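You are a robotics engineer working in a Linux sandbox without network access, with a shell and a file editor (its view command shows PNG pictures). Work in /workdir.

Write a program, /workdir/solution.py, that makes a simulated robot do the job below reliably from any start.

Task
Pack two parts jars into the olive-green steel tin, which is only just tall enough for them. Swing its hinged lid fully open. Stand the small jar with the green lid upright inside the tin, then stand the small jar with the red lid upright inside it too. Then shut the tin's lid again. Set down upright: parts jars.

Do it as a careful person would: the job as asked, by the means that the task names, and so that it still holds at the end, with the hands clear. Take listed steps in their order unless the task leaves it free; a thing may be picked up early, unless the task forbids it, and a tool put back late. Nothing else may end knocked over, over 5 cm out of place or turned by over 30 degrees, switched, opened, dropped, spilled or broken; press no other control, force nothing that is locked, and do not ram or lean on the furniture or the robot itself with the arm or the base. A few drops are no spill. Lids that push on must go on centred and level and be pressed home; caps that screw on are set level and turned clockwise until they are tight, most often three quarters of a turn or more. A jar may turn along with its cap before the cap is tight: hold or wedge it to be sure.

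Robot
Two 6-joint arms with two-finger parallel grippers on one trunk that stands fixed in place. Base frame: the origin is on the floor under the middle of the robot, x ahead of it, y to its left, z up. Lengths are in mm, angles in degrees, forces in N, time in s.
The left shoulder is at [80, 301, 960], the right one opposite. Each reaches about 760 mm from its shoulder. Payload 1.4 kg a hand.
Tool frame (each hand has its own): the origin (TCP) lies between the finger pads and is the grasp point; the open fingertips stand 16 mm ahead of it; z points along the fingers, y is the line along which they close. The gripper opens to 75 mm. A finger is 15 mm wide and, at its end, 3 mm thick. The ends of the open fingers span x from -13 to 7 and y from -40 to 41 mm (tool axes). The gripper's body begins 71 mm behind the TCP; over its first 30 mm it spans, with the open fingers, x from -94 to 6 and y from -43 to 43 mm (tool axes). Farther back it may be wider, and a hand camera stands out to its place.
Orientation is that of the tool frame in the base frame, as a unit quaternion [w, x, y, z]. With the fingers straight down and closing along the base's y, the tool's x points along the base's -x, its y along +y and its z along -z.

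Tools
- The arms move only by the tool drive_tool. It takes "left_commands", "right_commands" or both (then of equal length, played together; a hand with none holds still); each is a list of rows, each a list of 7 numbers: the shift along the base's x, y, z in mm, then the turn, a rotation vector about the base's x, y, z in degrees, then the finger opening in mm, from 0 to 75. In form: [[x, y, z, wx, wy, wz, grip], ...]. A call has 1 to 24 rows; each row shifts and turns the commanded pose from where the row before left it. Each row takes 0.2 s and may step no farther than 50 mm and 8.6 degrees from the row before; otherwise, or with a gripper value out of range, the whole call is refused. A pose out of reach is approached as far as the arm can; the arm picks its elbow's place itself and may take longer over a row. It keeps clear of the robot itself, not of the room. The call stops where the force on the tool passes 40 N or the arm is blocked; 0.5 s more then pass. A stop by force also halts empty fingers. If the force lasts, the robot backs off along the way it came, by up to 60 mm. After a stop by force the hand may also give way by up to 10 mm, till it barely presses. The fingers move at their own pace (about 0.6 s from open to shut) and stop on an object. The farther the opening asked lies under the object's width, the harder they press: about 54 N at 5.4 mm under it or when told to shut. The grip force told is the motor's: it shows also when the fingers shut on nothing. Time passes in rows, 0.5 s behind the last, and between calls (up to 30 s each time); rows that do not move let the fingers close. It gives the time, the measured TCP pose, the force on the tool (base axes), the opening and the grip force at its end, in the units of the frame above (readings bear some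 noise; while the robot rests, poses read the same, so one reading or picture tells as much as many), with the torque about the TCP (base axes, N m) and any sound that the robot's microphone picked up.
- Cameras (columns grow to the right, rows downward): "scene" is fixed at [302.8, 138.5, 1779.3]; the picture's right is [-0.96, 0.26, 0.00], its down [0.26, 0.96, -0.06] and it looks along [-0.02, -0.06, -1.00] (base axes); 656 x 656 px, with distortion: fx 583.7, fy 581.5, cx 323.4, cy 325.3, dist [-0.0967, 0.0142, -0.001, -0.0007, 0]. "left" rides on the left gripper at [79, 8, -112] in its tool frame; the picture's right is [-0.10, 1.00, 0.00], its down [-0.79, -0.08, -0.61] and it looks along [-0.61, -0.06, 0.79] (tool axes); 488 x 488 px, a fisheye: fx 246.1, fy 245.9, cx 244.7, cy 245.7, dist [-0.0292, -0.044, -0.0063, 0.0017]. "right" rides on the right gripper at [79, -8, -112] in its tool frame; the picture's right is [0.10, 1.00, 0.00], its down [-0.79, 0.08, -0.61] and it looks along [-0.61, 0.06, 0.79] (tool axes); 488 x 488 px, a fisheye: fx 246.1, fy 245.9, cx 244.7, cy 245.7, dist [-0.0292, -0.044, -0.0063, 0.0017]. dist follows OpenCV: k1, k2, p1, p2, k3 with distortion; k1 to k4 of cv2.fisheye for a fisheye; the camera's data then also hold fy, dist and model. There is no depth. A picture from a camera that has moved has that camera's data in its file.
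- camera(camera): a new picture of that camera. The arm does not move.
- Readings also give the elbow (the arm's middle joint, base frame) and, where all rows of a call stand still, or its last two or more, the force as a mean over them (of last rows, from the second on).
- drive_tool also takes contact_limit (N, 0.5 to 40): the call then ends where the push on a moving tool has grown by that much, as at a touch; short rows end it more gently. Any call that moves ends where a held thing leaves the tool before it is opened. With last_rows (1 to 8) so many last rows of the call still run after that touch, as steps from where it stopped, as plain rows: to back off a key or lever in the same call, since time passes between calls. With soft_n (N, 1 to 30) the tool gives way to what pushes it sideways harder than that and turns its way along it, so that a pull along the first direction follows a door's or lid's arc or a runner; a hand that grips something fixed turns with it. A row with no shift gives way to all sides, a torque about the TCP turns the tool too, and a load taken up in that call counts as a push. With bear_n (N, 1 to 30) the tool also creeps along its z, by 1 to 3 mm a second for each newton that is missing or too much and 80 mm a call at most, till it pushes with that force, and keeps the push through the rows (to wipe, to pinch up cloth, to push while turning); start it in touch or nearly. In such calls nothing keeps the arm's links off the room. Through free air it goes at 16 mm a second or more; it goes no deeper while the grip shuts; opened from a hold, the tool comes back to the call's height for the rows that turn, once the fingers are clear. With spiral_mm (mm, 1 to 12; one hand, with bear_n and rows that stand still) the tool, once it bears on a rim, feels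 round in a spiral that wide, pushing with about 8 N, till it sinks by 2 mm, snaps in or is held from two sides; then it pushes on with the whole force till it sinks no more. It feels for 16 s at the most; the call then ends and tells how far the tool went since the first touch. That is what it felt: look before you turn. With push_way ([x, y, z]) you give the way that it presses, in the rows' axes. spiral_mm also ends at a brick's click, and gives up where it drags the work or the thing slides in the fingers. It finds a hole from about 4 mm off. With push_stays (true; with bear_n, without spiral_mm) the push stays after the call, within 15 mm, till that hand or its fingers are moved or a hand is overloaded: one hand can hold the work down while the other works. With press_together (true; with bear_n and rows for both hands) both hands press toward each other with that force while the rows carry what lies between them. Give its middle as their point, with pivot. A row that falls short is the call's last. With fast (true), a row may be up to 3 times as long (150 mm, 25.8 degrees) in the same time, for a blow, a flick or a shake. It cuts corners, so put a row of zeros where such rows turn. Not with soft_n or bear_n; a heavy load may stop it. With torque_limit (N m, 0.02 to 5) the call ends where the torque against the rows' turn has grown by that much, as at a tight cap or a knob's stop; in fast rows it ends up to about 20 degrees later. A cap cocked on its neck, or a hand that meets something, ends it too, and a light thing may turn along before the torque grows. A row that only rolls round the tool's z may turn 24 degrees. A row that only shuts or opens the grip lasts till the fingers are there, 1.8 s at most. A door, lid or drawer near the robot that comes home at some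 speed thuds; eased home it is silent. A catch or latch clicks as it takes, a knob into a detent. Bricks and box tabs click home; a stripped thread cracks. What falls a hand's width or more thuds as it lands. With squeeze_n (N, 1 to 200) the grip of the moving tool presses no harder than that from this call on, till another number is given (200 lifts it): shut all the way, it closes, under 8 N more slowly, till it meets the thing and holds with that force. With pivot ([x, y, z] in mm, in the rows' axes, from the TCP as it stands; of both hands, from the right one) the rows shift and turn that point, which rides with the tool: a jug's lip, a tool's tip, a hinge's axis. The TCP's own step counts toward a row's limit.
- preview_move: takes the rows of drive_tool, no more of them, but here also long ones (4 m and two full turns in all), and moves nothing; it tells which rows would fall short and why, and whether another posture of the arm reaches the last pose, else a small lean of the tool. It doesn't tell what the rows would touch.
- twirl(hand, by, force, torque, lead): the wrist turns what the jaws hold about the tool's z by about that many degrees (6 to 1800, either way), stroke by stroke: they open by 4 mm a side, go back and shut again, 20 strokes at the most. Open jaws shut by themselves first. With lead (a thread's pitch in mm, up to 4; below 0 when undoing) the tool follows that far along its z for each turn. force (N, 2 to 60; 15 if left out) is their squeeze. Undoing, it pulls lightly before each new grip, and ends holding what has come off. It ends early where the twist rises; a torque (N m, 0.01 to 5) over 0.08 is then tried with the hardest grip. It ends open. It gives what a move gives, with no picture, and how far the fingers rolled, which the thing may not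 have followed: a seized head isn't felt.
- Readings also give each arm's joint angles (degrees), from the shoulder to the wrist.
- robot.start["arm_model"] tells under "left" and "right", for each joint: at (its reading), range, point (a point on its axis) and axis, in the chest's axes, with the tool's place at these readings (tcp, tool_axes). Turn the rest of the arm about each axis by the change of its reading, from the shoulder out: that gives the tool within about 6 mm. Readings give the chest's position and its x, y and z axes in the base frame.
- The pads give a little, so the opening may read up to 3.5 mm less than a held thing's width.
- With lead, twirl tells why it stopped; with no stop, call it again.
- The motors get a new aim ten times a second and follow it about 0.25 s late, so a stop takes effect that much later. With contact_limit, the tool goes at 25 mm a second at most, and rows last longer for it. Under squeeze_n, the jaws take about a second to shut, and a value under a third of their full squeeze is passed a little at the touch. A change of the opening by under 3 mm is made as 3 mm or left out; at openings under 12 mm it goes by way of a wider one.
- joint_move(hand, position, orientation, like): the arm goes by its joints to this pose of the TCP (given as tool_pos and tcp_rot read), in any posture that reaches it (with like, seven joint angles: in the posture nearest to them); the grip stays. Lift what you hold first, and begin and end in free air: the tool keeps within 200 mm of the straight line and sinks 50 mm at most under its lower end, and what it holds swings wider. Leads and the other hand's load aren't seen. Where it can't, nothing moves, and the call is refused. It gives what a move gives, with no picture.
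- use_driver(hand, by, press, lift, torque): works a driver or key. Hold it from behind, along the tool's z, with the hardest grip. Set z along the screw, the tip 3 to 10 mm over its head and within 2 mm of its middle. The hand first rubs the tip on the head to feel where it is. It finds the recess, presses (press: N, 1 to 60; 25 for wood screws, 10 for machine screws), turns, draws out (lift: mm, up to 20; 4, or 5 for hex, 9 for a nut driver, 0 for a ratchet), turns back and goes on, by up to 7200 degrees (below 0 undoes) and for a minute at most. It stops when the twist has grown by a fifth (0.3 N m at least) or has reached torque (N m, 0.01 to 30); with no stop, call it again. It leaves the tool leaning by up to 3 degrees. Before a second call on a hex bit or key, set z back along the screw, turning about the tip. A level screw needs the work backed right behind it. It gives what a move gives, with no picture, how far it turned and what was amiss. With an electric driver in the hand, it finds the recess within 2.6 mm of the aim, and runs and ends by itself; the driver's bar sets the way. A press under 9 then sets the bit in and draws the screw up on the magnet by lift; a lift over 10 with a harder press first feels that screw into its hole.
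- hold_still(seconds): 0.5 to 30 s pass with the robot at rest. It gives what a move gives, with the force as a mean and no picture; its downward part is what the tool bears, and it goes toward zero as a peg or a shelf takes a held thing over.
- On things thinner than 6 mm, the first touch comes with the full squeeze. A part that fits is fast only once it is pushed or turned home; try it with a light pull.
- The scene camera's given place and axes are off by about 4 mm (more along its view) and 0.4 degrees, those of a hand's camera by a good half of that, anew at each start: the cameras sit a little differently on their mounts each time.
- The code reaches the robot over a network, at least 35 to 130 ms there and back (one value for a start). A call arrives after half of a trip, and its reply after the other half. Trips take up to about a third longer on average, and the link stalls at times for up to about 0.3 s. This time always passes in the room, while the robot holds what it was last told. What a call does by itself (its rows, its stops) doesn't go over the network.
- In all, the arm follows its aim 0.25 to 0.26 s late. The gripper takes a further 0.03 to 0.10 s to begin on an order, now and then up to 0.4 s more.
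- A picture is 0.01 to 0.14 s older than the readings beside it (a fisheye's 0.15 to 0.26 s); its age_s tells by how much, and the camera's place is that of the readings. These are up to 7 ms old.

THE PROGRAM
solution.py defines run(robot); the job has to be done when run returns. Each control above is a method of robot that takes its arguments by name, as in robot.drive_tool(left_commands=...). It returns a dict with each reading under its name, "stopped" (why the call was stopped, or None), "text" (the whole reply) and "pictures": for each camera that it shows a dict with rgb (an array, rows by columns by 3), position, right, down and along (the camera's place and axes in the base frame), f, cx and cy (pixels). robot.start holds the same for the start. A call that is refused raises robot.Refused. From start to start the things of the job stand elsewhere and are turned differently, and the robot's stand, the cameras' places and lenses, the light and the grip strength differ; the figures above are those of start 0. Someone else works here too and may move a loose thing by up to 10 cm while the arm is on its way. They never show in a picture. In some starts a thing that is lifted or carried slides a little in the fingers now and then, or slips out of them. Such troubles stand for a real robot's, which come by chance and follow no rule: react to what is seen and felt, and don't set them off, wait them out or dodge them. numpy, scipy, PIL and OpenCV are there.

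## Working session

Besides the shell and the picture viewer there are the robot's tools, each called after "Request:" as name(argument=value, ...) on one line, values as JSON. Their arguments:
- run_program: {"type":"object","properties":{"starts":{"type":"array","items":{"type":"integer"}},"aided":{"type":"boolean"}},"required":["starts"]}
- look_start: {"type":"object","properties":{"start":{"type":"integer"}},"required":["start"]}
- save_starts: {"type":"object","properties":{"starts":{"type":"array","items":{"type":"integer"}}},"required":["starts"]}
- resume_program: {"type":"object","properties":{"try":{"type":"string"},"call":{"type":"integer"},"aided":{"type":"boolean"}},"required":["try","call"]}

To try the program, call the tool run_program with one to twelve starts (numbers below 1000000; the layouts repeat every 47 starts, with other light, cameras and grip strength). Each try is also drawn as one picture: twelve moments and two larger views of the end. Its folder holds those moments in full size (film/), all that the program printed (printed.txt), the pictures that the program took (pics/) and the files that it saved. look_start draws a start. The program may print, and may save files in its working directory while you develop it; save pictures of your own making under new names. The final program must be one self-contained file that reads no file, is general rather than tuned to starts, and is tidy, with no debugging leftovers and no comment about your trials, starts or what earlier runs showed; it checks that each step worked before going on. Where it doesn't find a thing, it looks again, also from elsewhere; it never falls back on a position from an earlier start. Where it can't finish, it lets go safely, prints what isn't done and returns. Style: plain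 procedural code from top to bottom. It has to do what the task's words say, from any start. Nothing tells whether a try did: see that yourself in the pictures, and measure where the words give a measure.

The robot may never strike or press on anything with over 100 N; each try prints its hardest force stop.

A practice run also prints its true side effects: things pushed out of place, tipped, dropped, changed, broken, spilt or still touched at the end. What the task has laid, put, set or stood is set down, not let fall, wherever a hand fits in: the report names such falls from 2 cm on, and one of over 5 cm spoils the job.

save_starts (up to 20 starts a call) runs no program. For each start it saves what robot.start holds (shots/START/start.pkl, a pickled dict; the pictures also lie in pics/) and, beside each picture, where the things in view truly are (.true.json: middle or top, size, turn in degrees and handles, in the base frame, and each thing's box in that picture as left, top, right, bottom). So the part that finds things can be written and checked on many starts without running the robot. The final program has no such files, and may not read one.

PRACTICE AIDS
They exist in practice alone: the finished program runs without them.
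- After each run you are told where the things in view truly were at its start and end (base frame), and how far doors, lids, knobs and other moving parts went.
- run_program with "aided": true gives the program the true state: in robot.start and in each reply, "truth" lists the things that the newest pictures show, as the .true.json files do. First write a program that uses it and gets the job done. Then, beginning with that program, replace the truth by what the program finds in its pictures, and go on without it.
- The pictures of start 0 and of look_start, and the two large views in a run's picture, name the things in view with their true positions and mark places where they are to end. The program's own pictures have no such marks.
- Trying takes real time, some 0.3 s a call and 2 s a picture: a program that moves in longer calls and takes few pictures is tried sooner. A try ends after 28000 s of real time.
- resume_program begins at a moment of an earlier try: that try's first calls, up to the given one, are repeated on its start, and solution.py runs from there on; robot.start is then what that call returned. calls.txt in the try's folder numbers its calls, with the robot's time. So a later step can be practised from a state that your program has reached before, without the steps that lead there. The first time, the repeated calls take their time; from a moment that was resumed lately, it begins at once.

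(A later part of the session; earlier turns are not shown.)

View /workdir/runs/041_start560596/film.png

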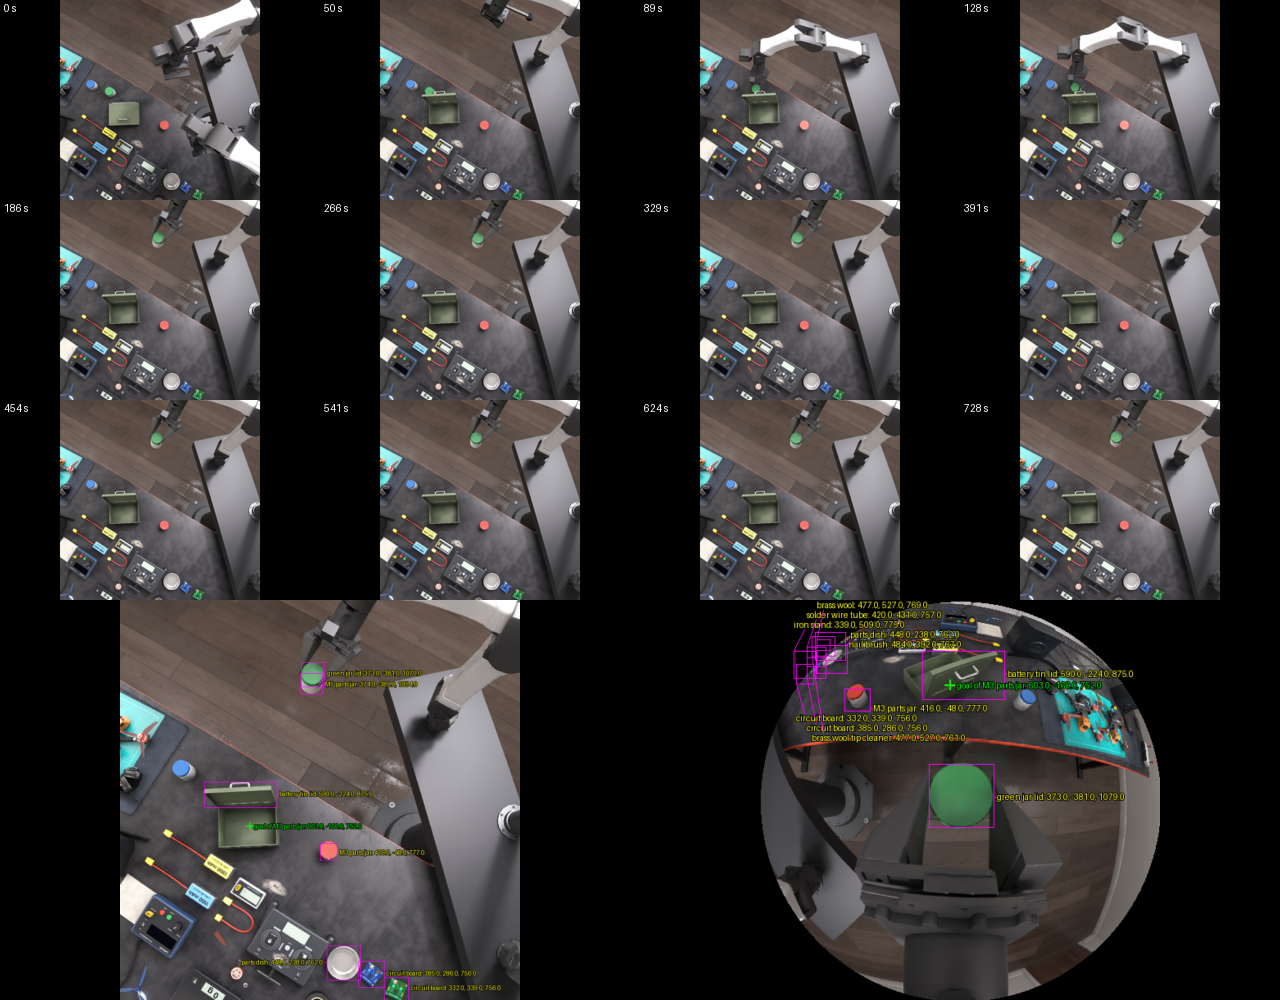

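```bash
cd /workdir && ls runs/041_start560596 && cat dev/log.py && cat dev/brief.py
```

```text
calls.txt
film
film.png
log.txt
pics
printed.txt
snap001.pkl
snap002.pkl
snap003.pkl
snap004.pkl
snap005.pkl
snap006.pkl
snap007.pkl
snap008.pkl
snap009.pkl
snap010.pkl
snap011.pkl
snap012.pkl
snap013.pkl
snap014.pkl
snap015.pkl
snap016.pkl
snap017.pkl
snap018.pkl
snap019.pkl
snap020.pkl
snap021.pkl
snap022.pkl
snap023.pkl
snap024.pkl
snap025.pkl
snap026.pkl
snap027.pkl
snap028.pkl
snap029.pkl
snap030.pkl
snap031.pkl
snap032.pkl
snap033.pkl
snap034.pkl
snap035.pkl
snap036.pkl
snap037.pkl
snap038.pkl
snap039.pkl
snap040.pkl
snap041.pkl
snap042.pkl
snap043.pkl
snap044.pkl
snap045.pkl
snap046.pkl
snap047.pkl
snap048.pkl
snap049.pkl
snap050.pkl
snap051.pkl
snap052.pkl
snap053.pkl
snap054.pkl
snap055.pkl
snap056.pkl
snap057.pkl
snap058.pkl
snap059.pkl
snap060.pkl
snap061.pkl
snap062.pkl
snap063.pkl
snap064.pkl
snap065.pkl
snap066.pkl
snap067.pkl
snap068.pkl
solution.py


# ---- development logging
import pickle as _pk, time as _tm
np.set_printoptions(precision=1, suppress=True, linewidth=220)
DEV_FIND = False
_S = {'rig': None, 'n': 0, 'f': None}
def _fmt(a):
    if isinstance(a, (float, np.floating)): return f'{a:.2f}'
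    if isinstance(a, dict): return '{' + ' '.join(f'{k}:{_fmt(v)}' for k, v in a.items()) + '}'
    if isinstance(a, (tuple, list)): return '(' + ' '.join(_fmt(v) for v in a) + ')'
    return ' '.join(str(a).split())
def LOG(*a):
    if _S['f'] is None: _S['f'] = open('log.txt', 'w')
    t = _S['rig']['reading']['t'] if _S['rig'] else 0
    _S['f'].write(f'{t:6.1f} ' + ' '.join(_fmt(x) for x in a) + '\n'); _S['f'].flush()
_make_rig = make_rig
def make_rig(robot):
    _S['rig'] = _make_rig(robot); return _S['rig']
def _truth(r):
    t = r.get('truth')
    if not t: return
    t = t.get('things', t) if isinstance(t, dict) else t
    out = []
    for x in t:
        n = x['name']
        if n == 'battery tin lid': out.append(f"lid={x.get('now')}")
        elif n in ('steel battery tin', 'green jar lid', 'red jar lid') and 'centre' in x:
            out.append(f"{n.split()[0]}={x['centre']} yaw {x.get('yaw')}" + (f" tilt {x['tilt']}" if x.get('tilt') else ''))
    LOG('     TRUTH', ' '.join(out))
class _Spy:
    def __init__(self, robot): self.r = robot; self.start = robot.start; self.Refused = robot.Refused; self.calls = 0
    def camera(self, camera):
        r = self.r.camera(camera=camera); _S['n'] += 1; self.calls += 1
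        _pk.dump({'pic': r['pictures'][camera], 'cam': camera, 'r': {k: v for k, v in _S['rig']['reading'].items() if k != 'pictures'},
                  'truth': r.get('truth'), 'err': {h: JOINT_ERROR[h].copy() for h in HANDS}}, open(f"snap{_S['n']:03d}.pkl", 'wb'))
        LOG('SNAP', _S['n'], camera, 'call', self.calls); _truth(r)
        return r
    def joint_move(self, **k):
        self.calls += 1; LOG('NOTE', 'joint_move'); return self.r.joint_move(**k)
    def drive_tool(self, **k):
        if FAULT:
            r = _fault(self, k)
            if r is not None: return r
        r = self.r.drive_tool(**k); self.calls += 1
        if 'heard' in r['text']: LOG('HEARD', r['text'][r['text'].index('heard'):][:60])
        return r
FAULT = None
def _fault(spy, k):
    hand = 'left' if 'left_commands' in k else 'right'; rows = k[hand + '_commands']; load = _S['rig']['load'][hand]
    if 'plan' not in _S:
        rnd = np.random.default_rng(int(abs(spy.start['left_tool_pos'][0] * 10 + spy.start['right_tool_pos'][1] * 70)) + FAULT['seed'])
        _S['plan'] = [str(rnd.choice(FAULT['colours'])), int(rnd.integers(*FAULT['rows']))]; LOG('NOTE', 'fault plan', _S['plan'])
    if load is None or load[0] != _S['plan'][0] or rows[0][6] > 0: return None
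    n = _S['plan'][1]; _S['plan'][1] -= len(rows)
    if n >= len(rows): return None
    _S['plan'][0] = None
    rows = [list(x) for x in rows[:n + 3]]
    for x in rows[n:]: x[6] = 62.0
    spy.r.drive_tool(**{hand + '_commands': rows[:24]}); spy.calls += 2
    r = spy.r.drive_tool(**{hand + '_commands': [[0, 0, 0, 0, 0, 0, 62.0]] * 2 + [[0, 0, 0, 0, 0, 0, 0.0]] * 4})
    LOG('NOTE', 'FAULT drop', r[hand + '_tool_pos'], r[hand + '_width'])
    return {**r, 'stopped': 'the held thing left the tool'}
_run = run
def run(robot):
    _run(_Spy(robot)); LOG('END cpu', _tm.process_time())
# brief.py RUNDIR... : one line of events a run
import sys,re
for d in sys.argv[1:]:
    out=[];last={}
    for l in open(d+'/log.txt'):
        w=l.split();t=w[0];k=w[1]
        if k=='TRUTH':
            for n,v in re.findall(r'(steel|green|red)=\[([^\]]*)\]',l):
                p=[float(x) for x in v.split(',')]
                if n in last and max(abs(a-b) for a,b in zip(p,last[n]))>15 and (n=='steel' or (p[2]<803 and last[n][2]<803) or p[2]<795): out.append(f'<{n} {last[n]}->{p}>'.replace('.0',''))
                last[n]=p
            m=re.search(r'lid=([-0-9.]+)',l)
            if m and abs(float(m[1])-last.get('lid',0))>0.8: out.append('lid='+m[1]);last['lid']=float(m[1])
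            m=re.search(r'tilt (\d+)',l)
            if m and int(m[1])>5: out.append('TILT'+m[1])
        elif k=='survey': out.append('S' if w[2]=='()' else 'S!'+l.split('survey')[1].split(')')[0])
        elif k=='SNAP' and w[3]=='scene': out.append('.')
        elif k in('pinch','led','grip','lowered'): out.append(k[:3]+('' if w[2]=='True' else '!!')+(w[3][:4] if k in('grip','lowered') else '')+'@'+t.split('.')[0])
        elif k=='locate_tin' and (float(w[2])<.75 or float(w[3])<.33): out.append(f'tin?{w[2]}/{w[3]}@{t}')
        elif k=='locate_jar' and float(w[3])<.8: out.append(f'jar?{w[3]}@{t}')
        elif k in('STOPPED','HEARD','NOTE'): out.append('['+' '.join(w[1:])[:70]+']')
        elif k=='END': out.append(f'END {t} cpu {w[3]}')
    print(d.split('/')[-1],' '.join(out))
```

```bash
cd /workdir && cat src/c_planning.py src/d_motion.py
```

```text
# ---------------------------------------------------------------- planning
# A world is a dict: "tin" (its pose), "angle" (of its lid), "jars" (colour: pose, of those not in a hand),
# "packed" (the colours that have been stood in the tin) and "bare" (places on the bench free of clutter).

FINGERS_DOWN = np.diag([-1.0, 1.0, -1.0])
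JOINT_LIMITS = np.array([125.0, 88.0, 175.0, 88.0, 88.0, 118.0])
LEAST_ELBOW = 39.0          # stretched farther than this, the soft arm sways
CHEST = (make_pose([49, 0, 876]), np.array([119.0, 432.0, 22.0]), False)
COLUMNS = {hand: [(make_pose(ARM_BASE[side]), np.array([70.0, 0.0, 40.0 if side == hand else 270.0]), True)
                  for side in HANDS] for hand in HANDS}   # a hand keeps from its arm's foot and the other, parked arm
CLUTTER_TOP = 822.0
BAR_IN_HAND = np.array([-2.0, 0.0, 5.0])
JAR_IN_HAND = np.array([-4.0, 0.0, 0.0])
GRIP_DEPTH = 9.0            # a jar is held this far under its top, so that the pads lie on its body
BAR_OPENING = 24.0
JAR_OPENING = 74.0
NARROW_OPENING = 58.0
RELEASE_OPENING = 55.0
JAR_SQUEEZE = 36.0
HOVER = 45.0
LIFT = 25.0
OVER_RIM = 80.0
NO_WAY = 9.0                # the cost of a later step for which no way has been found
FAILED_POSES = {hand: [] for hand in HANDS}   # poses at which a step has failed are shunned from then on


def tool_pose(hand, joints):
    swing, shoulder, bend, wrist, side, roll = np.moveaxis(np.asarray(joints, float), -1, 0)
    base = turn_about(UP, swing)
    upper, fore, link = (base @ turn_about([0, 1, 0], a) for a in (shoulder, shoulder + bend, shoulder + bend + wrist))
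    rot = link @ turn_about([-1, 0, 0], side) @ turn_about(UP, roll)
    place = base @ [20.0, 0, 0] + upper @ [0, 0, 264.0] + fore @ [-60.0, 0, 245.0] + link @ [0, 0, 74.0]
    return make_pose(ARM_BASE[hand] + place + rot @ [44.0, 0, 166.3], rot)


def joint_room(hand, poses):
    """How far poses lie inside what the arm can do, in degrees."""
    joints = solve_arm(hand, poses)[0] - JOINT_ERROR[hand]
    return np.minimum((JOINT_LIMITS - np.abs(joints)).min(-1), joints[..., 2] - LEAST_ELBOW)


def obstacles_in(world, without=None, hollow=False, handle=True):
    """Boxes and cylinders as (pose, half sizes, round)."""
    tin = world["tin"]
    body, lid = tin_boxes(tin, world["angle"])
    things = [CHEST, (*lid, False)]
    if hollow:
        things += [(body[0] @ make_pose([s * 74, 0, 0]), np.array([1.0, 55, 31]), False) for s in (-1, 1)]
        things += [(body[0] @ make_pose([0, s * 54, 0]), np.array([75, 1.0, 31]), False) for s in (-1, 1)]
    else:
        things.append((*body, False))
    hinge = lid_frame(tin, world["angle"])
    if handle:
        things.append((hinge @ make_pose(BAR - [0, 0, 9]), np.array([BAR_HALF + 3, 3, 12]), False))
    else:
        things += [(hinge @ make_pose(BAR + [s * BAR_HALF, 0, -12]), np.array([3.0, 3, 8]), True) for s in (-1, 1)]
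    for colour, jar in world["jars"].items():
        if colour != without:
            things.append((jar @ make_pose([0, 0, -JAR_HEIGHT / 2]), np.array([JAR_RADIUS, 0, JAR_HEIGHT / 2]), True))
    return things


def gaps(centres, radii, obstacles):
    """The least gap between each set of balls and the obstacles."""
    flat = centres.reshape(-1, 3).astype(np.float32).T.copy()
    least = np.full(flat.shape[1], 999.0, np.float32)
    for pose, half, is_round in obstacles:
        x, y, z = np.abs(pose[:3, :3].T.astype(np.float32) @ (flat - pose[:3, 3:].astype(np.float32)))
        x, y = (np.hypot(x, y) - half[0], y * 0 - 999) if is_round else (x - half[0], y - half[1])
        z = z - half[2]
        outside = np.sqrt(np.maximum(x, 0) ** 2 + np.maximum(y, 0) ** 2 + np.maximum(z, 0) ** 2)
        least = np.minimum(least, outside + np.minimum(np.maximum(np.maximum(x, y), z), 0))
    return (least.reshape(centres.shape[:-1]) - radii).min(-1)


def gap_to_columns(hand, centres, radii):
    """The least gap between the arms' columns and this hand, whose body's balls are given."""
    return gaps(centres[..., :-ARM_BALLS, :], radii[:-ARM_BALLS], COLUMNS[hand])


def jar_balls(jar):
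    """Balls that fill a jar."""
    ring = [(15 * np.cos(a), 15 * np.sin(a), z) for a in np.radians(range(0, 360, 45)) for z in (-7, -29, -51)]
    return apply(jar, ring), np.full(len(ring), 9.0)


def shortfall(value, good, least):
    """No cost above the good value, a cost of 1 at the least value allowed, and forbidden below it."""
    return np.where(value < least, np.inf, (np.maximum(good - value, 0) / (good - least)) ** 2)


def pose_cost(hand, poses, opening, obstacles, good_gap, least_gap, least_room):
    """What speaks against each pose: joints near their ends, narrow gaps, parts down in the clutter, past failures."""
    cost = shortfall(joint_room(hand, poses), 16.0, least_room)
    for failed in FAILED_POSES[hand]:
        cost += 0.6 * np.maximum(1 - turn_between(poses, failed) / 30, 0) * (length((poses - failed)[..., :3, 3]) < 40)
    possible = np.isfinite(cost)
    if possible.any():
        centres, radii = body_balls(hand, poses[possible], opening)
        from_tips = length(centres[0] - poses[possible][0, :3, 3])
        radii = radii + 0.035 * np.minimum(from_tips, 250.0)
        heights = centres[..., 2] - radii
        cost[possible] += shortfall(gaps(centres, radii, obstacles), good_gap, least_gap)
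        cost[possible] += shortfall(gap_to_columns(hand, centres, radii), 32.0, 8.0)
        cost[possible] += shortfall(heights.min(-1) - BENCH, 8.0, 2.0)
        cost[possible] += 0.7 * shortfall(heights[:, from_tips > 65].min(-1), CLUTTER_TOP, BENCH + 4)
    return cost


def backed_off(poses, distance):
    return shifted(poses, -distance * poses[..., :3, 2])


def turn_between(poses, other):
    """Angles between orientations, in degrees."""
    return np.degrees(np.arccos(np.clip(((poses[..., :3, :3] * other[:3, :3]).sum((-1, -2)) - 1) / 2, -1, 1)))


def handle_poses(tin, angle, flip, leans, tilts):
    """Pinches across the handle's bar: leaning about the bar, and tilted along it."""
    leaning = tin[:3, :3] @ turn_about([-1, 0, 0], leans) @ turn_about(UP, flip)
    rot = leaning @ turn_about([0, -1, 0], tilts) @ FINGERS_DOWN
    return make_pose(bar_place(tin, angle) - rot @ BAR_IN_HAND, rot)


def tin_between(tin, end_tin, share):
    rot = turn(share * turn_vector(end_tin[:3, :3] @ tin[:3, :3].T)) @ tin[:3, :3]
    return make_pose(tin[:3, 3] + share * (end_tin - tin)[:3, 3], rot)


def plan_lead(world, end_tin, end_angle, hands=HANDS, near=None, least_room=5.0):
    """The best way to lead the handle till tin and lid stand as asked: cost, hand, and the tool's poses.

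    The round bar can roll between the pads, so the tool need not turn as far as the lid does.
    """
    leans, tilts = np.meshgrid(np.arange(-50, 91, 5.0), np.arange(-30, 61, 5.0), indexing="ij")
    extent = abs(end_angle - world["angle"]) + turn_between(end_tin, world["tin"])
    extent += length((end_tin - world["tin"])[:3, 3]) / 2
    shares = np.linspace(0, 1, max(2, int(extent / 10 + 1.5)))
    angles = world["angle"] + shares * (end_angle - world["angle"])
    moves = [(a, b) for a in range(-3, 4) for b in (-1, 0, 1)]
    best = (np.inf, None, None)
    for hand in hands:
        for flip in (0.0, 180.0):
            sources, total = [], None
            for index, (share, angle) in enumerate(zip(shares, angles)):
                tin = tin_between(world["tin"], end_tin, share)
                poses = handle_poses(tin, angle, flip, leans, tilts)
                obstacles = obstacles_in({**world, "tin": tin, "angle": angle}, handle=False)
                if index == 0:
                    total = np.zeros(leans.shape) if near is None else (turn_between(poses, near) / 20) ** 2
                    total[total > 9] = np.inf
                else:
                    padded = np.pad(total, 3, constant_values=np.inf)
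                    rolled = angle - angles[index - 1]
                    options = np.array([padded[3 - a:3 - a + len(total), 3 - b:3 - b + total.shape[1]]
                                        + 0.0004 * (5 * a - 0.5 * rolled) ** 2 + 0.015 * b * b for a, b in moves])
                    total = options.min(0)
                    sources.append(options.argmin(0))
                total[np.abs(leans - angle) > 95] = np.inf
                live = np.isfinite(total)
                if not live.any():
                    break
                total[live] += 3 / len(angles) * pose_cost(hand, poses[live], 6.0, obstacles, 6.0, 1.5, least_room)
                total += (tilts / 45) ** 2 / len(angles)
                if index in (0, len(angles) - 1):
                    total += 0.5 * ((leans - angle + 10) / 70) ** 2
                    for distance, least_gap in ((0.0, 0.5), (14.0, 0.5), (30.0, 2.0)):
                        live = np.isfinite(total)
                        total[live] += 0.5 * pose_cost(hand, backed_off(poses[live], distance), BAR_OPENING,
                                                       obstacles, 6.0, least_gap, least_room - 1)
            if total.min() < best[0]:
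                cells = [np.unravel_index(total.argmin(), total.shape)]
                for source in sources[::-1]:
                    cells.append(tuple(np.subtract(cells[-1], moves[source[cells[-1]]])))
                cells.reverse()
                fine = np.linspace(0, 1, 2 * len(shares) - 1)
                chosen = (angles, [leans[cell] for cell in cells], [tilts[cell] for cell in cells])
                way = [np.interp(fine, shares, values) for values in chosen]
                poses = [handle_poses(tin_between(world["tin"], end_tin, share), angle, flip, lean, tilt)
                         for share, angle, lean, tilt in zip(fine, *way)]
                best = (total.min(), hand, np.array(poses))
    return best


def holds_at(tilts, depth, ahead):
    """Tool poses in a jar's frame, with the pads along its sides and its axis this far ahead of their middle."""
    rot = turn_about([0, -1, 0], tilts) @ FINGERS_DOWN
    return make_pose([0, 0, -depth] - rot @ (JAR_IN_HAND + [0, 0, ahead]), rot)


GRIP_TILTS = np.arange(-45, 66, 5.0)
STANDING_HOLDS = holds_at(GRIP_TILTS, GRIP_DEPTH, 0.0)
LYING_HOLDS = np.concatenate([holds_at(np.arange(-135, 136, 5.0), GRIP_DEPTH, 0.0),
                              holds_at(np.arange(-150, 151, 10.0), JAR_HEIGHT / 2, 6.0)])
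SPINS = make_pose(np.zeros(3), turn_about(UP, np.arange(-180, 180, 10.0)))


def summed_cost(hand, stages, obstacles, good_gap, least_gap, least_room):
    """The cost of passing through several (poses, opening), worked out only where it is still possible."""
    total = np.zeros(stages[0][0].shape[:-2])
    for poses, _ in stages:
        total[joint_room(hand, poses) < least_room] = np.inf
    for poses, opening in stages:
        live = np.isfinite(total)
        total[live] += pose_cost(hand, poses[live], opening, obstacles, good_gap, least_gap, least_room)
    return total * 2 / len(stages)


def pick_manner(world, colour):
    """How wide the fingers open for a jar, how high it is lifted, and the good and the least gap around the hand."""
    jar = world["jars"][colour]
    if is_inside(world, jar):
        return NARROW_OPENING, OVER_RIM, 9.0, 0.0
    return (JAR_OPENING, LIFT, 14.0, 2.0) if is_upright(jar) else (NARROW_OPENING, LIFT, 12.0, 0.0)


def hides_jar(world, jar, grips):
    """Whether the tin would hide a side of the jar from the camera of a hand that is nearing each grip."""
    eyes = apply(backed_off(grips, 32.0), [HAND_CAMERA])
    sides = middle_of(jar) + np.array([[-28.0], [28.0]]) * grips[..., None, :3, 1]
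    hits = [ray_meets_box(eyes, sides, *box) for box in tin_boxes(world["tin"], world["angle"])]
    return np.any([hit & (at < 1) for hit, at in hits], (0, -1)) & (not is_inside(world, jar))


def pick_cost(world, colour, hand, grips, least_room):
    opening, lift, good_gap, least_gap = pick_manner(world, colour)
    stages = [(backed_off(grips, d), opening) for d in (0.0, HOVER / 2, HOVER)]
    stages.append((shifted(grips, lift * UP), 2 * JAR_RADIUS))
    obstacles = obstacles_in(world, without=colour, hollow=lift == OVER_RIM)
    cost = summed_cost(hand, stages, obstacles, good_gap, least_gap, least_room)
    return cost + 0.9 * hides_jar(world, world["jars"][colour], grips)


def place_cost(world, colour, hand, grips, least_room):
    stages = [(shifted(grips, height * UP), RELEASE_OPENING) for height in (0.0, OVER_RIM, OVER_RIM / 3)]
    return summed_cost(hand, stages, obstacles_in(world, without=colour, hollow=True), 9.0, 0.0, least_room)


def is_inside(world, jar):
    middle = into(world["tin"], middle_of(jar))
    return abs(middle[0]) < TIN_HALF[0] - 10 and abs(middle[1]) < TIN_HALF[1] - 10


def is_upright(jar):
    return jar[2, 2] > 0.9


def stands_in_tin(world, jar):
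    return is_upright(jar) and is_inside(world, jar)


def slots_in(world, colour, sides=(-1, 1)):
    """Free poses for a jar in the tin, toward the given ends of it, and what speaks against each."""
    others = [into(world["tin"], middle_of(jar))
              for name, jar in world["jars"].items() if name != colour and is_inside(world, jar)]
    across = (20, 26, 32, 38, 44) if others else (26, 32, 38, 44)
    slots = np.array([(side * x, y, 2.0 + JAR_HEIGHT) for side in sides for x in across for y in range(-24, 25, 8)])
    gap = (TIN_HALF[:2] - 2.0 - JAR_RADIUS - np.abs(slots[:, :2])).min(1)
    for other in others:
        gap = np.minimum(gap, length((slots - other)[:, :2]) - 2 * JAR_RADIUS)
    cost = shortfall(gap, 15.0, 5.0) + (0.0 if others else ((44 - np.abs(slots[:, 0])) / 18) ** 2)
    return world["tin"] @ make_pose(slots[np.isfinite(cost)]), cost[np.isfinite(cost)]


def spots_on_bench(world, colour, places, lying_yaws=None):
    """The same on the bench, near places that are known to be bare: standing, or lying at the given yaws."""
    offsets = np.array([(0, 0), (18, 0), (-18, 0), (0, 18), (0, -18)])
    middles = [place + offset for place in places for offset in offsets]
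    spots = make_pose([(*middle, BENCH + JAR_HEIGHT) for middle in middles])
    if lying_yaws is not None:
        spots = np.array([lying_jar(middle, yaw) for yaw in lying_yaws for middle in middles])
    cost = shortfall(gaps(*jar_balls(spots), obstacles_in(world, without=colour)), 40.0, 12.0)
    cost += np.resize(offsets.any(1) * 0.2, len(spots))
    return spots[np.isfinite(cost)], cost[np.isfinite(cost)]


def plan_transfer(world, colour, slots, slot_costs, least_room=5.0):
    """The best way to stand a jar at one of the slots: cost, hand, the grip, the slot, and the grip there."""
    best = (np.inf, None, None, None, None)
    jar = world["jars"][colour]
    holds = STANDING_HOLDS if is_upright(jar) else LYING_HOLDS
    grips = jar @ SPINS @ holds[:, None]
    awkward = (GRIP_TILTS[:, None] - 15) / 60 if is_upright(jar) else 2 * grips[..., 2, 1]
    for hand in HANDS:
        picks = pick_cost(world, colour, hand, grips, least_room) + awkward ** 2
< truncated lines 288-343 >
... from there."""
    best = (np.inf, None)
    for place in world["bare"]:
        for yaw in range(0, 360, 45):
            transfer = plan_transfer(world, colour, *spots_on_bench(world, colour, [place], [yaw]), 2.5)
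            if transfer[0] + 2.0 < best[0]:
                later = plan_relay(with_jar(world, colour, transfer[3]), colour)[0]
                best = min(best, (transfer[0] + later, transfer), key=lambda plan: plan[0])
    return best


def plan_release(world, hand, carried, slots, slot_costs, near=None):
    """The tool's pose at which to stand a carried jar at one of the slots, close to the near pose, or None.

    Where the arm cannot hold the jar quite upright, it may lean by what the jar settles by itself.
    """
    foot = make_pose([0, 0, -JAR_HEIGHT])
    spins = make_pose(np.zeros(3), turn_about(UP, np.arange(-180, 180, 5.0)))
    best = (np.inf, None)
    for lean in [(0, 0), (4, 0), (-4, 0), (0, 4), (0, -4), (3, 3), (3, -3), (-3, 3), (-3, -3)]:
        penalty = 0.6 * any(lean)
        if len(slots) == 0 or best[0] < 2.0:
            break
        leaning = foot @ make_pose(1.5 * any(lean) * UP, turn([*lean, 0])) @ np.linalg.inv(foot)
        poses = slots[:, None] @ leaning @ spins @ np.linalg.inv(carried)
        costs = np.tile(slot_costs[:, None] + penalty, len(spins))
        if near is not None:
            costs += (turn_between(poses, near) / 30) ** 2 + (length((poses - near)[..., :2, 3]) / 25) ** 2
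        live = costs < best[0]
        costs[live] += place_cost(world, None, hand, poses[live], least_room=2.5)
        if costs.min() < best[0]:
            best = (costs.min(), poses[np.unravel_index(costs.argmin(), costs.shape)])
    LOG('release', best[0])
    return best[1]


def job_cost(world, limit=np.inf):
    """What speaks against doing the whole job with the tin about where it stands. Opening drags it a little."""
    total = 0.0
    for drag, yaw in ((0, 0), (9, 4), (9, -4)):
        near = with_tin(world, world["tin"] @ make_pose([0, drag, 0], turn_about(UP, yaw)))
        cost = plan_lead(near, near["tin"], LID_OPEN)[0]
        cost += plan_packing(near)[0] if cost < limit else np.inf
        if not drag and cost >= limit:
            return np.inf
        total += min(cost, NO_WAY) / 3 if drag else cost / 3
    return total


def plan_tin_place(world):
    """Where the shut tin should stand so that everything is within reach; it is left alone if that will do."""
    best = (job_cost(world), world["tin"])
    shifts = [(0.0, 0.0)] + [(d * np.cos(a), d * np.sin(a)) for d in (20, 40) for a in np.radians(range(0, 360, 45))]
    places = [(2.0 + 0.5 * (np.hypot(x, y) / 40) ** 2 + 0.6 * (yaw / 40) ** 2,
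               make_pose(world["tin"][:3, 3] + [x, y, 0], turn_about(UP, yaw) @ world["tin"][:3, :3]))
              for x, y in shifts for yaw in range(-90, 91, 15) if x or y or yaw]
    standing = [jar for jar in world["jars"].values() if not is_inside(world, jar)]
    for cost, tin in sorted(places, key=lambda place: place[0]):
        if cost + 1.5 > best[0]:
            break
        swept = [(*tin_boxes(tin_between(world["tin"], tin, share), 0.0)[0], False) for share in (0.3, 0.6, 1.0)]
        now = [(*tin_boxes(world["tin"], 0.0)[0], False)]
        if any(gaps(*jar_balls(jar), swept) < min(10.0, gaps(*jar_balls(jar), now)) for jar in standing):
            continue
        cost += job_cost(with_tin(world, tin), best[0] - cost)
        if cost < best[0]:
            cost += 0.5 * plan_lead(world, tin, 0.0)[0]
            best = min(best, (cost, tin), key=lambda place: place[0])
    LOG('tin place', best[0])
    return best[1]


# ---------------------------------------------------------------- moving
# The rig is a dict: the robot, its latest reading, and for each hand the commanded pose ("aim"),
# the commanded opening, the trim that makes up for the sag of its joints, the doubt about JOINT_ERROR,
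# and its load: None, or a jar's colour and its pose in the tool frame.

JOINT_LAG = np.array([0.2, 0.7, 0.35, 0.2, 0.2, 0.2])


def read_pose(rig, hand):
    w, x, y, z = rig["reading"][hand + "_tcp_rot"]
    return make_pose(rig["reading"][hand + "_tool_pos"], Rotation.from_quat([x, y, z, w]).as_matrix())


def make_rig(robot):
    for hand in HANDS:
        JOINT_ERROR[hand], FAILED_POSES[hand] = np.zeros(6), []
    rig = {"robot": robot, "reading": robot.start}
    rig["aim"] = {hand: read_pose(rig, hand) for hand in HANDS}
    rig["opening"] = {hand: JAR_OPENING for hand in HANDS}
    rig["load"] = {hand: None for hand in HANDS}
    rig["trim"] = {hand: np.zeros(6) for hand in HANDS}
    rig["doubt"] = {hand: np.diag(np.array([1.0, 1.5, 1.5, 2.0, 2.0, 3.5]) ** 2) for hand in HANDS}
    return rig


def joints_of(rig, hand):
    return solve_arm(hand, read_pose(rig, hand))[0] + JOINT_ERROR[hand]


def pose_of(rig, hand):
    return tool_pose(hand, joints_of(rig, hand))


def width_of(rig, hand):
    return rig["reading"][hand + "_width"]


def is_holding(rig, hand):
    """Whether the hand still has its jar. A jar that has slipped out is forgotten."""
    if rig["opening"][hand] > 0.0 or width_of(rig, hand) < 36.0:
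        rig["load"][hand] = None
    return rig["load"][hand] is not None


def nearest_joints(hand, poses):
    """Joint angles for poses; a pose that is out of reach is approached as far as the arm can."""
    joints = solve_arm(hand, poses, LEAST_ELBOW - 17.0)[0] - JOINT_ERROR[hand]
    return np.clip(joints, 1.5 - JOINT_LIMITS, JOINT_LIMITS - 1.5) + JOINT_ERROR[hand]


def subdivide(hand, path, step):
    """A path of joint angles cut into pieces of about this many mm, which get shorter toward both ends."""
    fine = np.vstack([path[:1]] + [np.linspace(start, end, 9)[1:] for start, end in zip(path[:-1], path[1:])])
    shifts, turns = steps_of(tool_pose(hand, fine))
    swings = np.abs(np.diff(fine[:, :3], axis=0) * [1, 1, 0.6]).max(1)
    sizes = np.maximum.reduce([length(shifts) / step, length(turns) / min(step / 2, 6.0), swings / (step / 7)])
    progress = np.append(0, np.cumsum(sizes + 1e-6))
    speeds = np.convolve(np.ones(int(np.ceil(progress[-1]))), np.ones(3 if progress[-1] > 0.5 else 1))
    marks = np.append(0, np.cumsum(speeds)) / speeds.sum() * progress[-1]
    return np.stack([np.interp(marks, progress, angles) for angles in fine.T], 1)


def take_up_aim(rig, hand):
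    """After a move that fell short the commanded pose is not known, so the tool's present pose is commanded."""
    reading = rig["reading"]
    rig["aim"][hand], rig["trim"][hand] = read_pose(rig, hand), np.zeros(6)
    with contextlib.suppress(rig["robot"].Refused):
        reply = rig["robot"].joint_move(hand=hand, position=reading[hand + "_tool_pos"],
                                        orientation=reading[hand + "_tcp_rot"], like=reading[hand + "_joint angles"])
        rig["reading"] = {**reply, "stopped": reading["stopped"]}


def send_rows(rig, hand, rows, **options):
    """Play rows on one hand. False where the robot stopped short."""
    for first in range(0, len(rows), 24):
        commands = [[*map(float, row), float(rig["opening"][hand])] for row in rows[first:first + 24]]
        try:
            rig["reading"] = rig["robot"].drive_tool(**{hand + "_commands": commands}, **options)
            short = rig["reading"]["stopped"] or "out of reach" in rig["reading"]["text"]
        except rig["robot"].Refused:
            short = True
        if short:
            LOG('STOPPED', rig["reading"]["stopped"], rig["reading"]["text"][rig["reading"]["text"].find('out of reach'):][:150])
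            take_up_aim(rig, hand)
            return False
    return True


def come_to_rest(rig, hand):
    for _ in range(4):
        before = read_pose(rig, hand)
        send_rows(rig, hand, np.zeros((1, 6)))
        if length((read_pose(rig, hand) - before)[:3, 3]) < 1.0:
            break


def drive(rig, hand, path, step=12.0):
    """Move through a list of joint angles, leading each joint by what its friction holds back."""
    path = subdivide(hand, np.vstack([joints_of(rig, hand), *path]), step)
    lead = JOINT_LAG * np.tanh(np.diff(path, axis=0) / 0.15) + rig["trim"][hand]
    aims = tool_pose(hand, np.clip(path[1:] - JOINT_ERROR[hand] + lead, -JOINT_LIMITS, JOINT_LIMITS))
    shifts, turns = steps_of(np.concatenate([[rig["aim"][hand]], aims]))
    parts = np.ceil(np.maximum(length(shifts) / 48, length(turns) / 8.2) + 1e-9)
    rows = np.repeat(np.hstack([shifts, turns]) / parts[:, None], parts.astype(int), axis=0)
    rig["aim"][hand] = aims[-1]
    return send_rows(rig, hand, np.vstack([rows, np.zeros(6)]))


def move(rig, hand, poses, step=12.0):
    return drive(rig, hand, nearest_joints(hand, np.array(poses)), step)


def rise(rig, hand, height):
    pose = pose_of(rig, hand)
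    return move(rig, hand, [shifted(pose, h * UP) for h in np.linspace(0, height, 5)[1:]])


def back_away(rig, hand, distance):
    pose = pose_of(rig, hand)
    return move(rig, hand, [backed_off(pose, d) for d in np.linspace(0, distance, 5)[1:]])


def settle(rig, hand, pose, tolerance=1.5):
    """Move to a pose and work off the miss that the soft joints leave."""
    goal = nearest_joints(hand, pose)
    for _ in range(4):
        if not drive(rig, hand, [goal]):
            return False
        if length((pose_of(rig, hand) - tool_pose(hand, goal))[:3, 3]) > 4.0:
            come_to_rest(rig, hand)
        miss = length((pose_of(rig, hand) - tool_pose(hand, goal))[:3, 3])
        if miss < tolerance or miss > 15:
            break
        rig["trim"][hand] = np.clip(rig["trim"][hand] + 0.5 * (goal - joints_of(rig, hand)), -2.0, 2.0)
    if miss >= 5.0:
        LOG('NOTE', 'settle missed', miss)
        take_up_aim(rig, hand)
    return miss < 5.0


def set_fingers(rig, hand, opening, squeeze=200):
    rig["opening"][hand] = opening
    send_rows(rig, hand, np.zeros((3, 6)), squeeze_n=squeeze)
    return width_of(rig, hand)


def clearance_at(hand, joints, opening, obstacles, carried):
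    """For each set of joint angles: the room to the known things, and the height over the clutter on the bench."""
    poses = tool_pose(hand, joints)
    centres, radii = body_balls(hand, poses, opening)
    room = gap_to_columns(hand, centres, radii) - 6.0
    if carried is not None:
        jar_centres, jar_radii = jar_balls(poses @ carried)
        centres, radii = np.concatenate([centres, jar_centres], -2), np.concatenate([radii, jar_radii])
    lowest = (centres[..., 2] - radii).min(-1)
    return np.minimum.reduce([room, gaps(centres, radii, obstacles), lowest - BENCH]), lowest - CLUTTER_TOP


def plan_travel(hand, start, goal, opening, obstacles, carried):
    """A clear way between two sets of joint angles, on which an upright jar stays so, or None.

    Three via points are bred over some rounds.
    """
    random = np.random.default_rng(0)
    level = carried is not None and all(is_upright(tool_pose(hand, end) @ carried) for end in (start, goal))
    jar_axis = carried[:3, 2] if level else np.zeros(3)
    for spread in (1.0, 1.6, 2.2):
        mean = np.array([[0.05, 0, 0, 50], [0.5, 0, 0, 70], [0.95, 0, 0, 50]]) * [1, 1, 1, spread]
        scatter = np.tile([0.1, 35, 35, 45], (3, 1)) * spread
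        kept = np.array([mean, mean * [1, 0, 0, 0]])
        for _ in range(int(4 * spread)):
            genes = np.concatenate([kept, random.normal(mean, scatter, (30, 3, 4))])
            vias = tool_pose(hand, start + genes[..., :1].clip(0, 1) * (goal - start))
            upright = turn(np.degrees(np.cross(vias[..., :3, :3] @ jar_axis, UP))) @ vias[..., :3, :3]
            vias = nearest_joints(hand, make_pose(vias[..., :3, 3] + genes[..., 1:], upright))
            paths = np.concatenate([np.tile(start, (len(vias), 1, 1)), vias, np.tile(goal, (len(vias), 1, 1))], 1)
            steps = np.diff(paths, axis=1)
            samples = paths[:, :-1, None] + steps[:, :, None] * np.arange(0.0625, 1, 0.125)[:, None]
            room, headroom = clearance_at(hand, samples, opening, obstacles, carried)
            badness = 0.12 + np.maximum(1 - room / 40, 0) ** 2 + 30 * np.maximum(1 - room / 14, 0) ** 2
            badness += 0.5 * np.clip(1 - headroom / 25, 0, 1.5) ** 2
            badness += 4.0 * ((tool_pose(hand, samples)[..., :2, :3] @ jar_axis) ** 2).sum(-1)
            order = np.argsort((badness.mean(-1) * length(steps * [7, 7, 5, 4, 3, 1.5])).sum(-1))
            kept = genes[order[:6]]
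            mean, scatter = kept.mean(0), 0.6 * kept.std(0) + 0.4 * scatter
            if room[order[0]].min() > 30 and headroom[order[0]].min() > 15:
                break
        path = paths[order[0]]
        room = clearance_at(hand, subdivide(hand, path, 8.0), opening, obstacles, carried)[0]
        LOG('travel', hand, spread, room[0], room.min(), room[-1], tool_pose(hand, path)[1:, :3, 3].round())
        if room.min() > min(room[0] - 3, room[-1] - 3, 8.0):
            return path
    return None


def travel(rig, world, hand, goal):
    """Go to joint angles by a clear way."""
    carried = rig["load"][hand][1] if is_holding(rig, hand) else None
    opening = max(width_of(rig, hand), rig["opening"][hand])
    path = plan_travel(hand, joints_of(rig, hand), goal, opening, obstacles_in(world), carried)
    if path is None:
        return False
    arrived = drive(rig, hand, path[1:], 30.0)
    return arrived or not rig["reading"]["stopped"] and np.abs(joints_of(rig, hand) - goal).max() < 5


def look(rig, camera):
    """A new view, in which the arms are masked. It holds the same view without the mask as "bare"."""
    if camera in HANDS:
        come_to_rest(rig, camera)
    picture = rig["robot"].camera(camera=camera)["pictures"][camera]
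    correction = pose_of(rig, camera) @ np.linalg.inv(read_pose(rig, camera)) if camera in HANDS else np.eye(4)
    view = bare = {**make_view(picture, correction), "from hand": camera in HANDS}
    for hand in HANDS:
        view = masked(view, *body_balls(hand, pose_of(rig, hand), width_of(rig, hand)))
    return {**view, "bare": bare}


def calibrate(rig, hand, seen, known):
    """Learn the joints' errors from a thing whose pose is known and which this hand's camera has just seen.

    Returns the correction that this brings to all that the camera has seen from here.
    """
    before = np.linalg.inv(pose_of(rig, hand))
    trials = tool_pose(hand, joints_of(rig, hand) + np.vstack([np.zeros(6), np.eye(6)])) @ before @ seen
    misses = np.hstack([(trials - known)[:, :3, 3], turn_vector(trials[:, :3, :3] @ known[:3, :3].T)])
    effect, doubt = (misses[1:] - misses[0]).T, rig["doubt"][hand] + 0.3 ** 2 * np.eye(6)
    noise = np.diag(np.array([12, 12, 3, 1.2, 1.2, 1.2]) ** 2)
    gain = doubt @ effect.T @ np.linalg.inv(effect @ doubt @ effect.T + noise)
    JOINT_ERROR[hand] = np.clip(JOINT_ERROR[hand] - gain @ misses[0], -7.0, 7.0)
    rig["doubt"][hand] = doubt - gain @ effect @ doubt
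    LOG('calibrate', hand, JOINT_ERROR[hand])
    return pose_of(rig, hand) @ before
```

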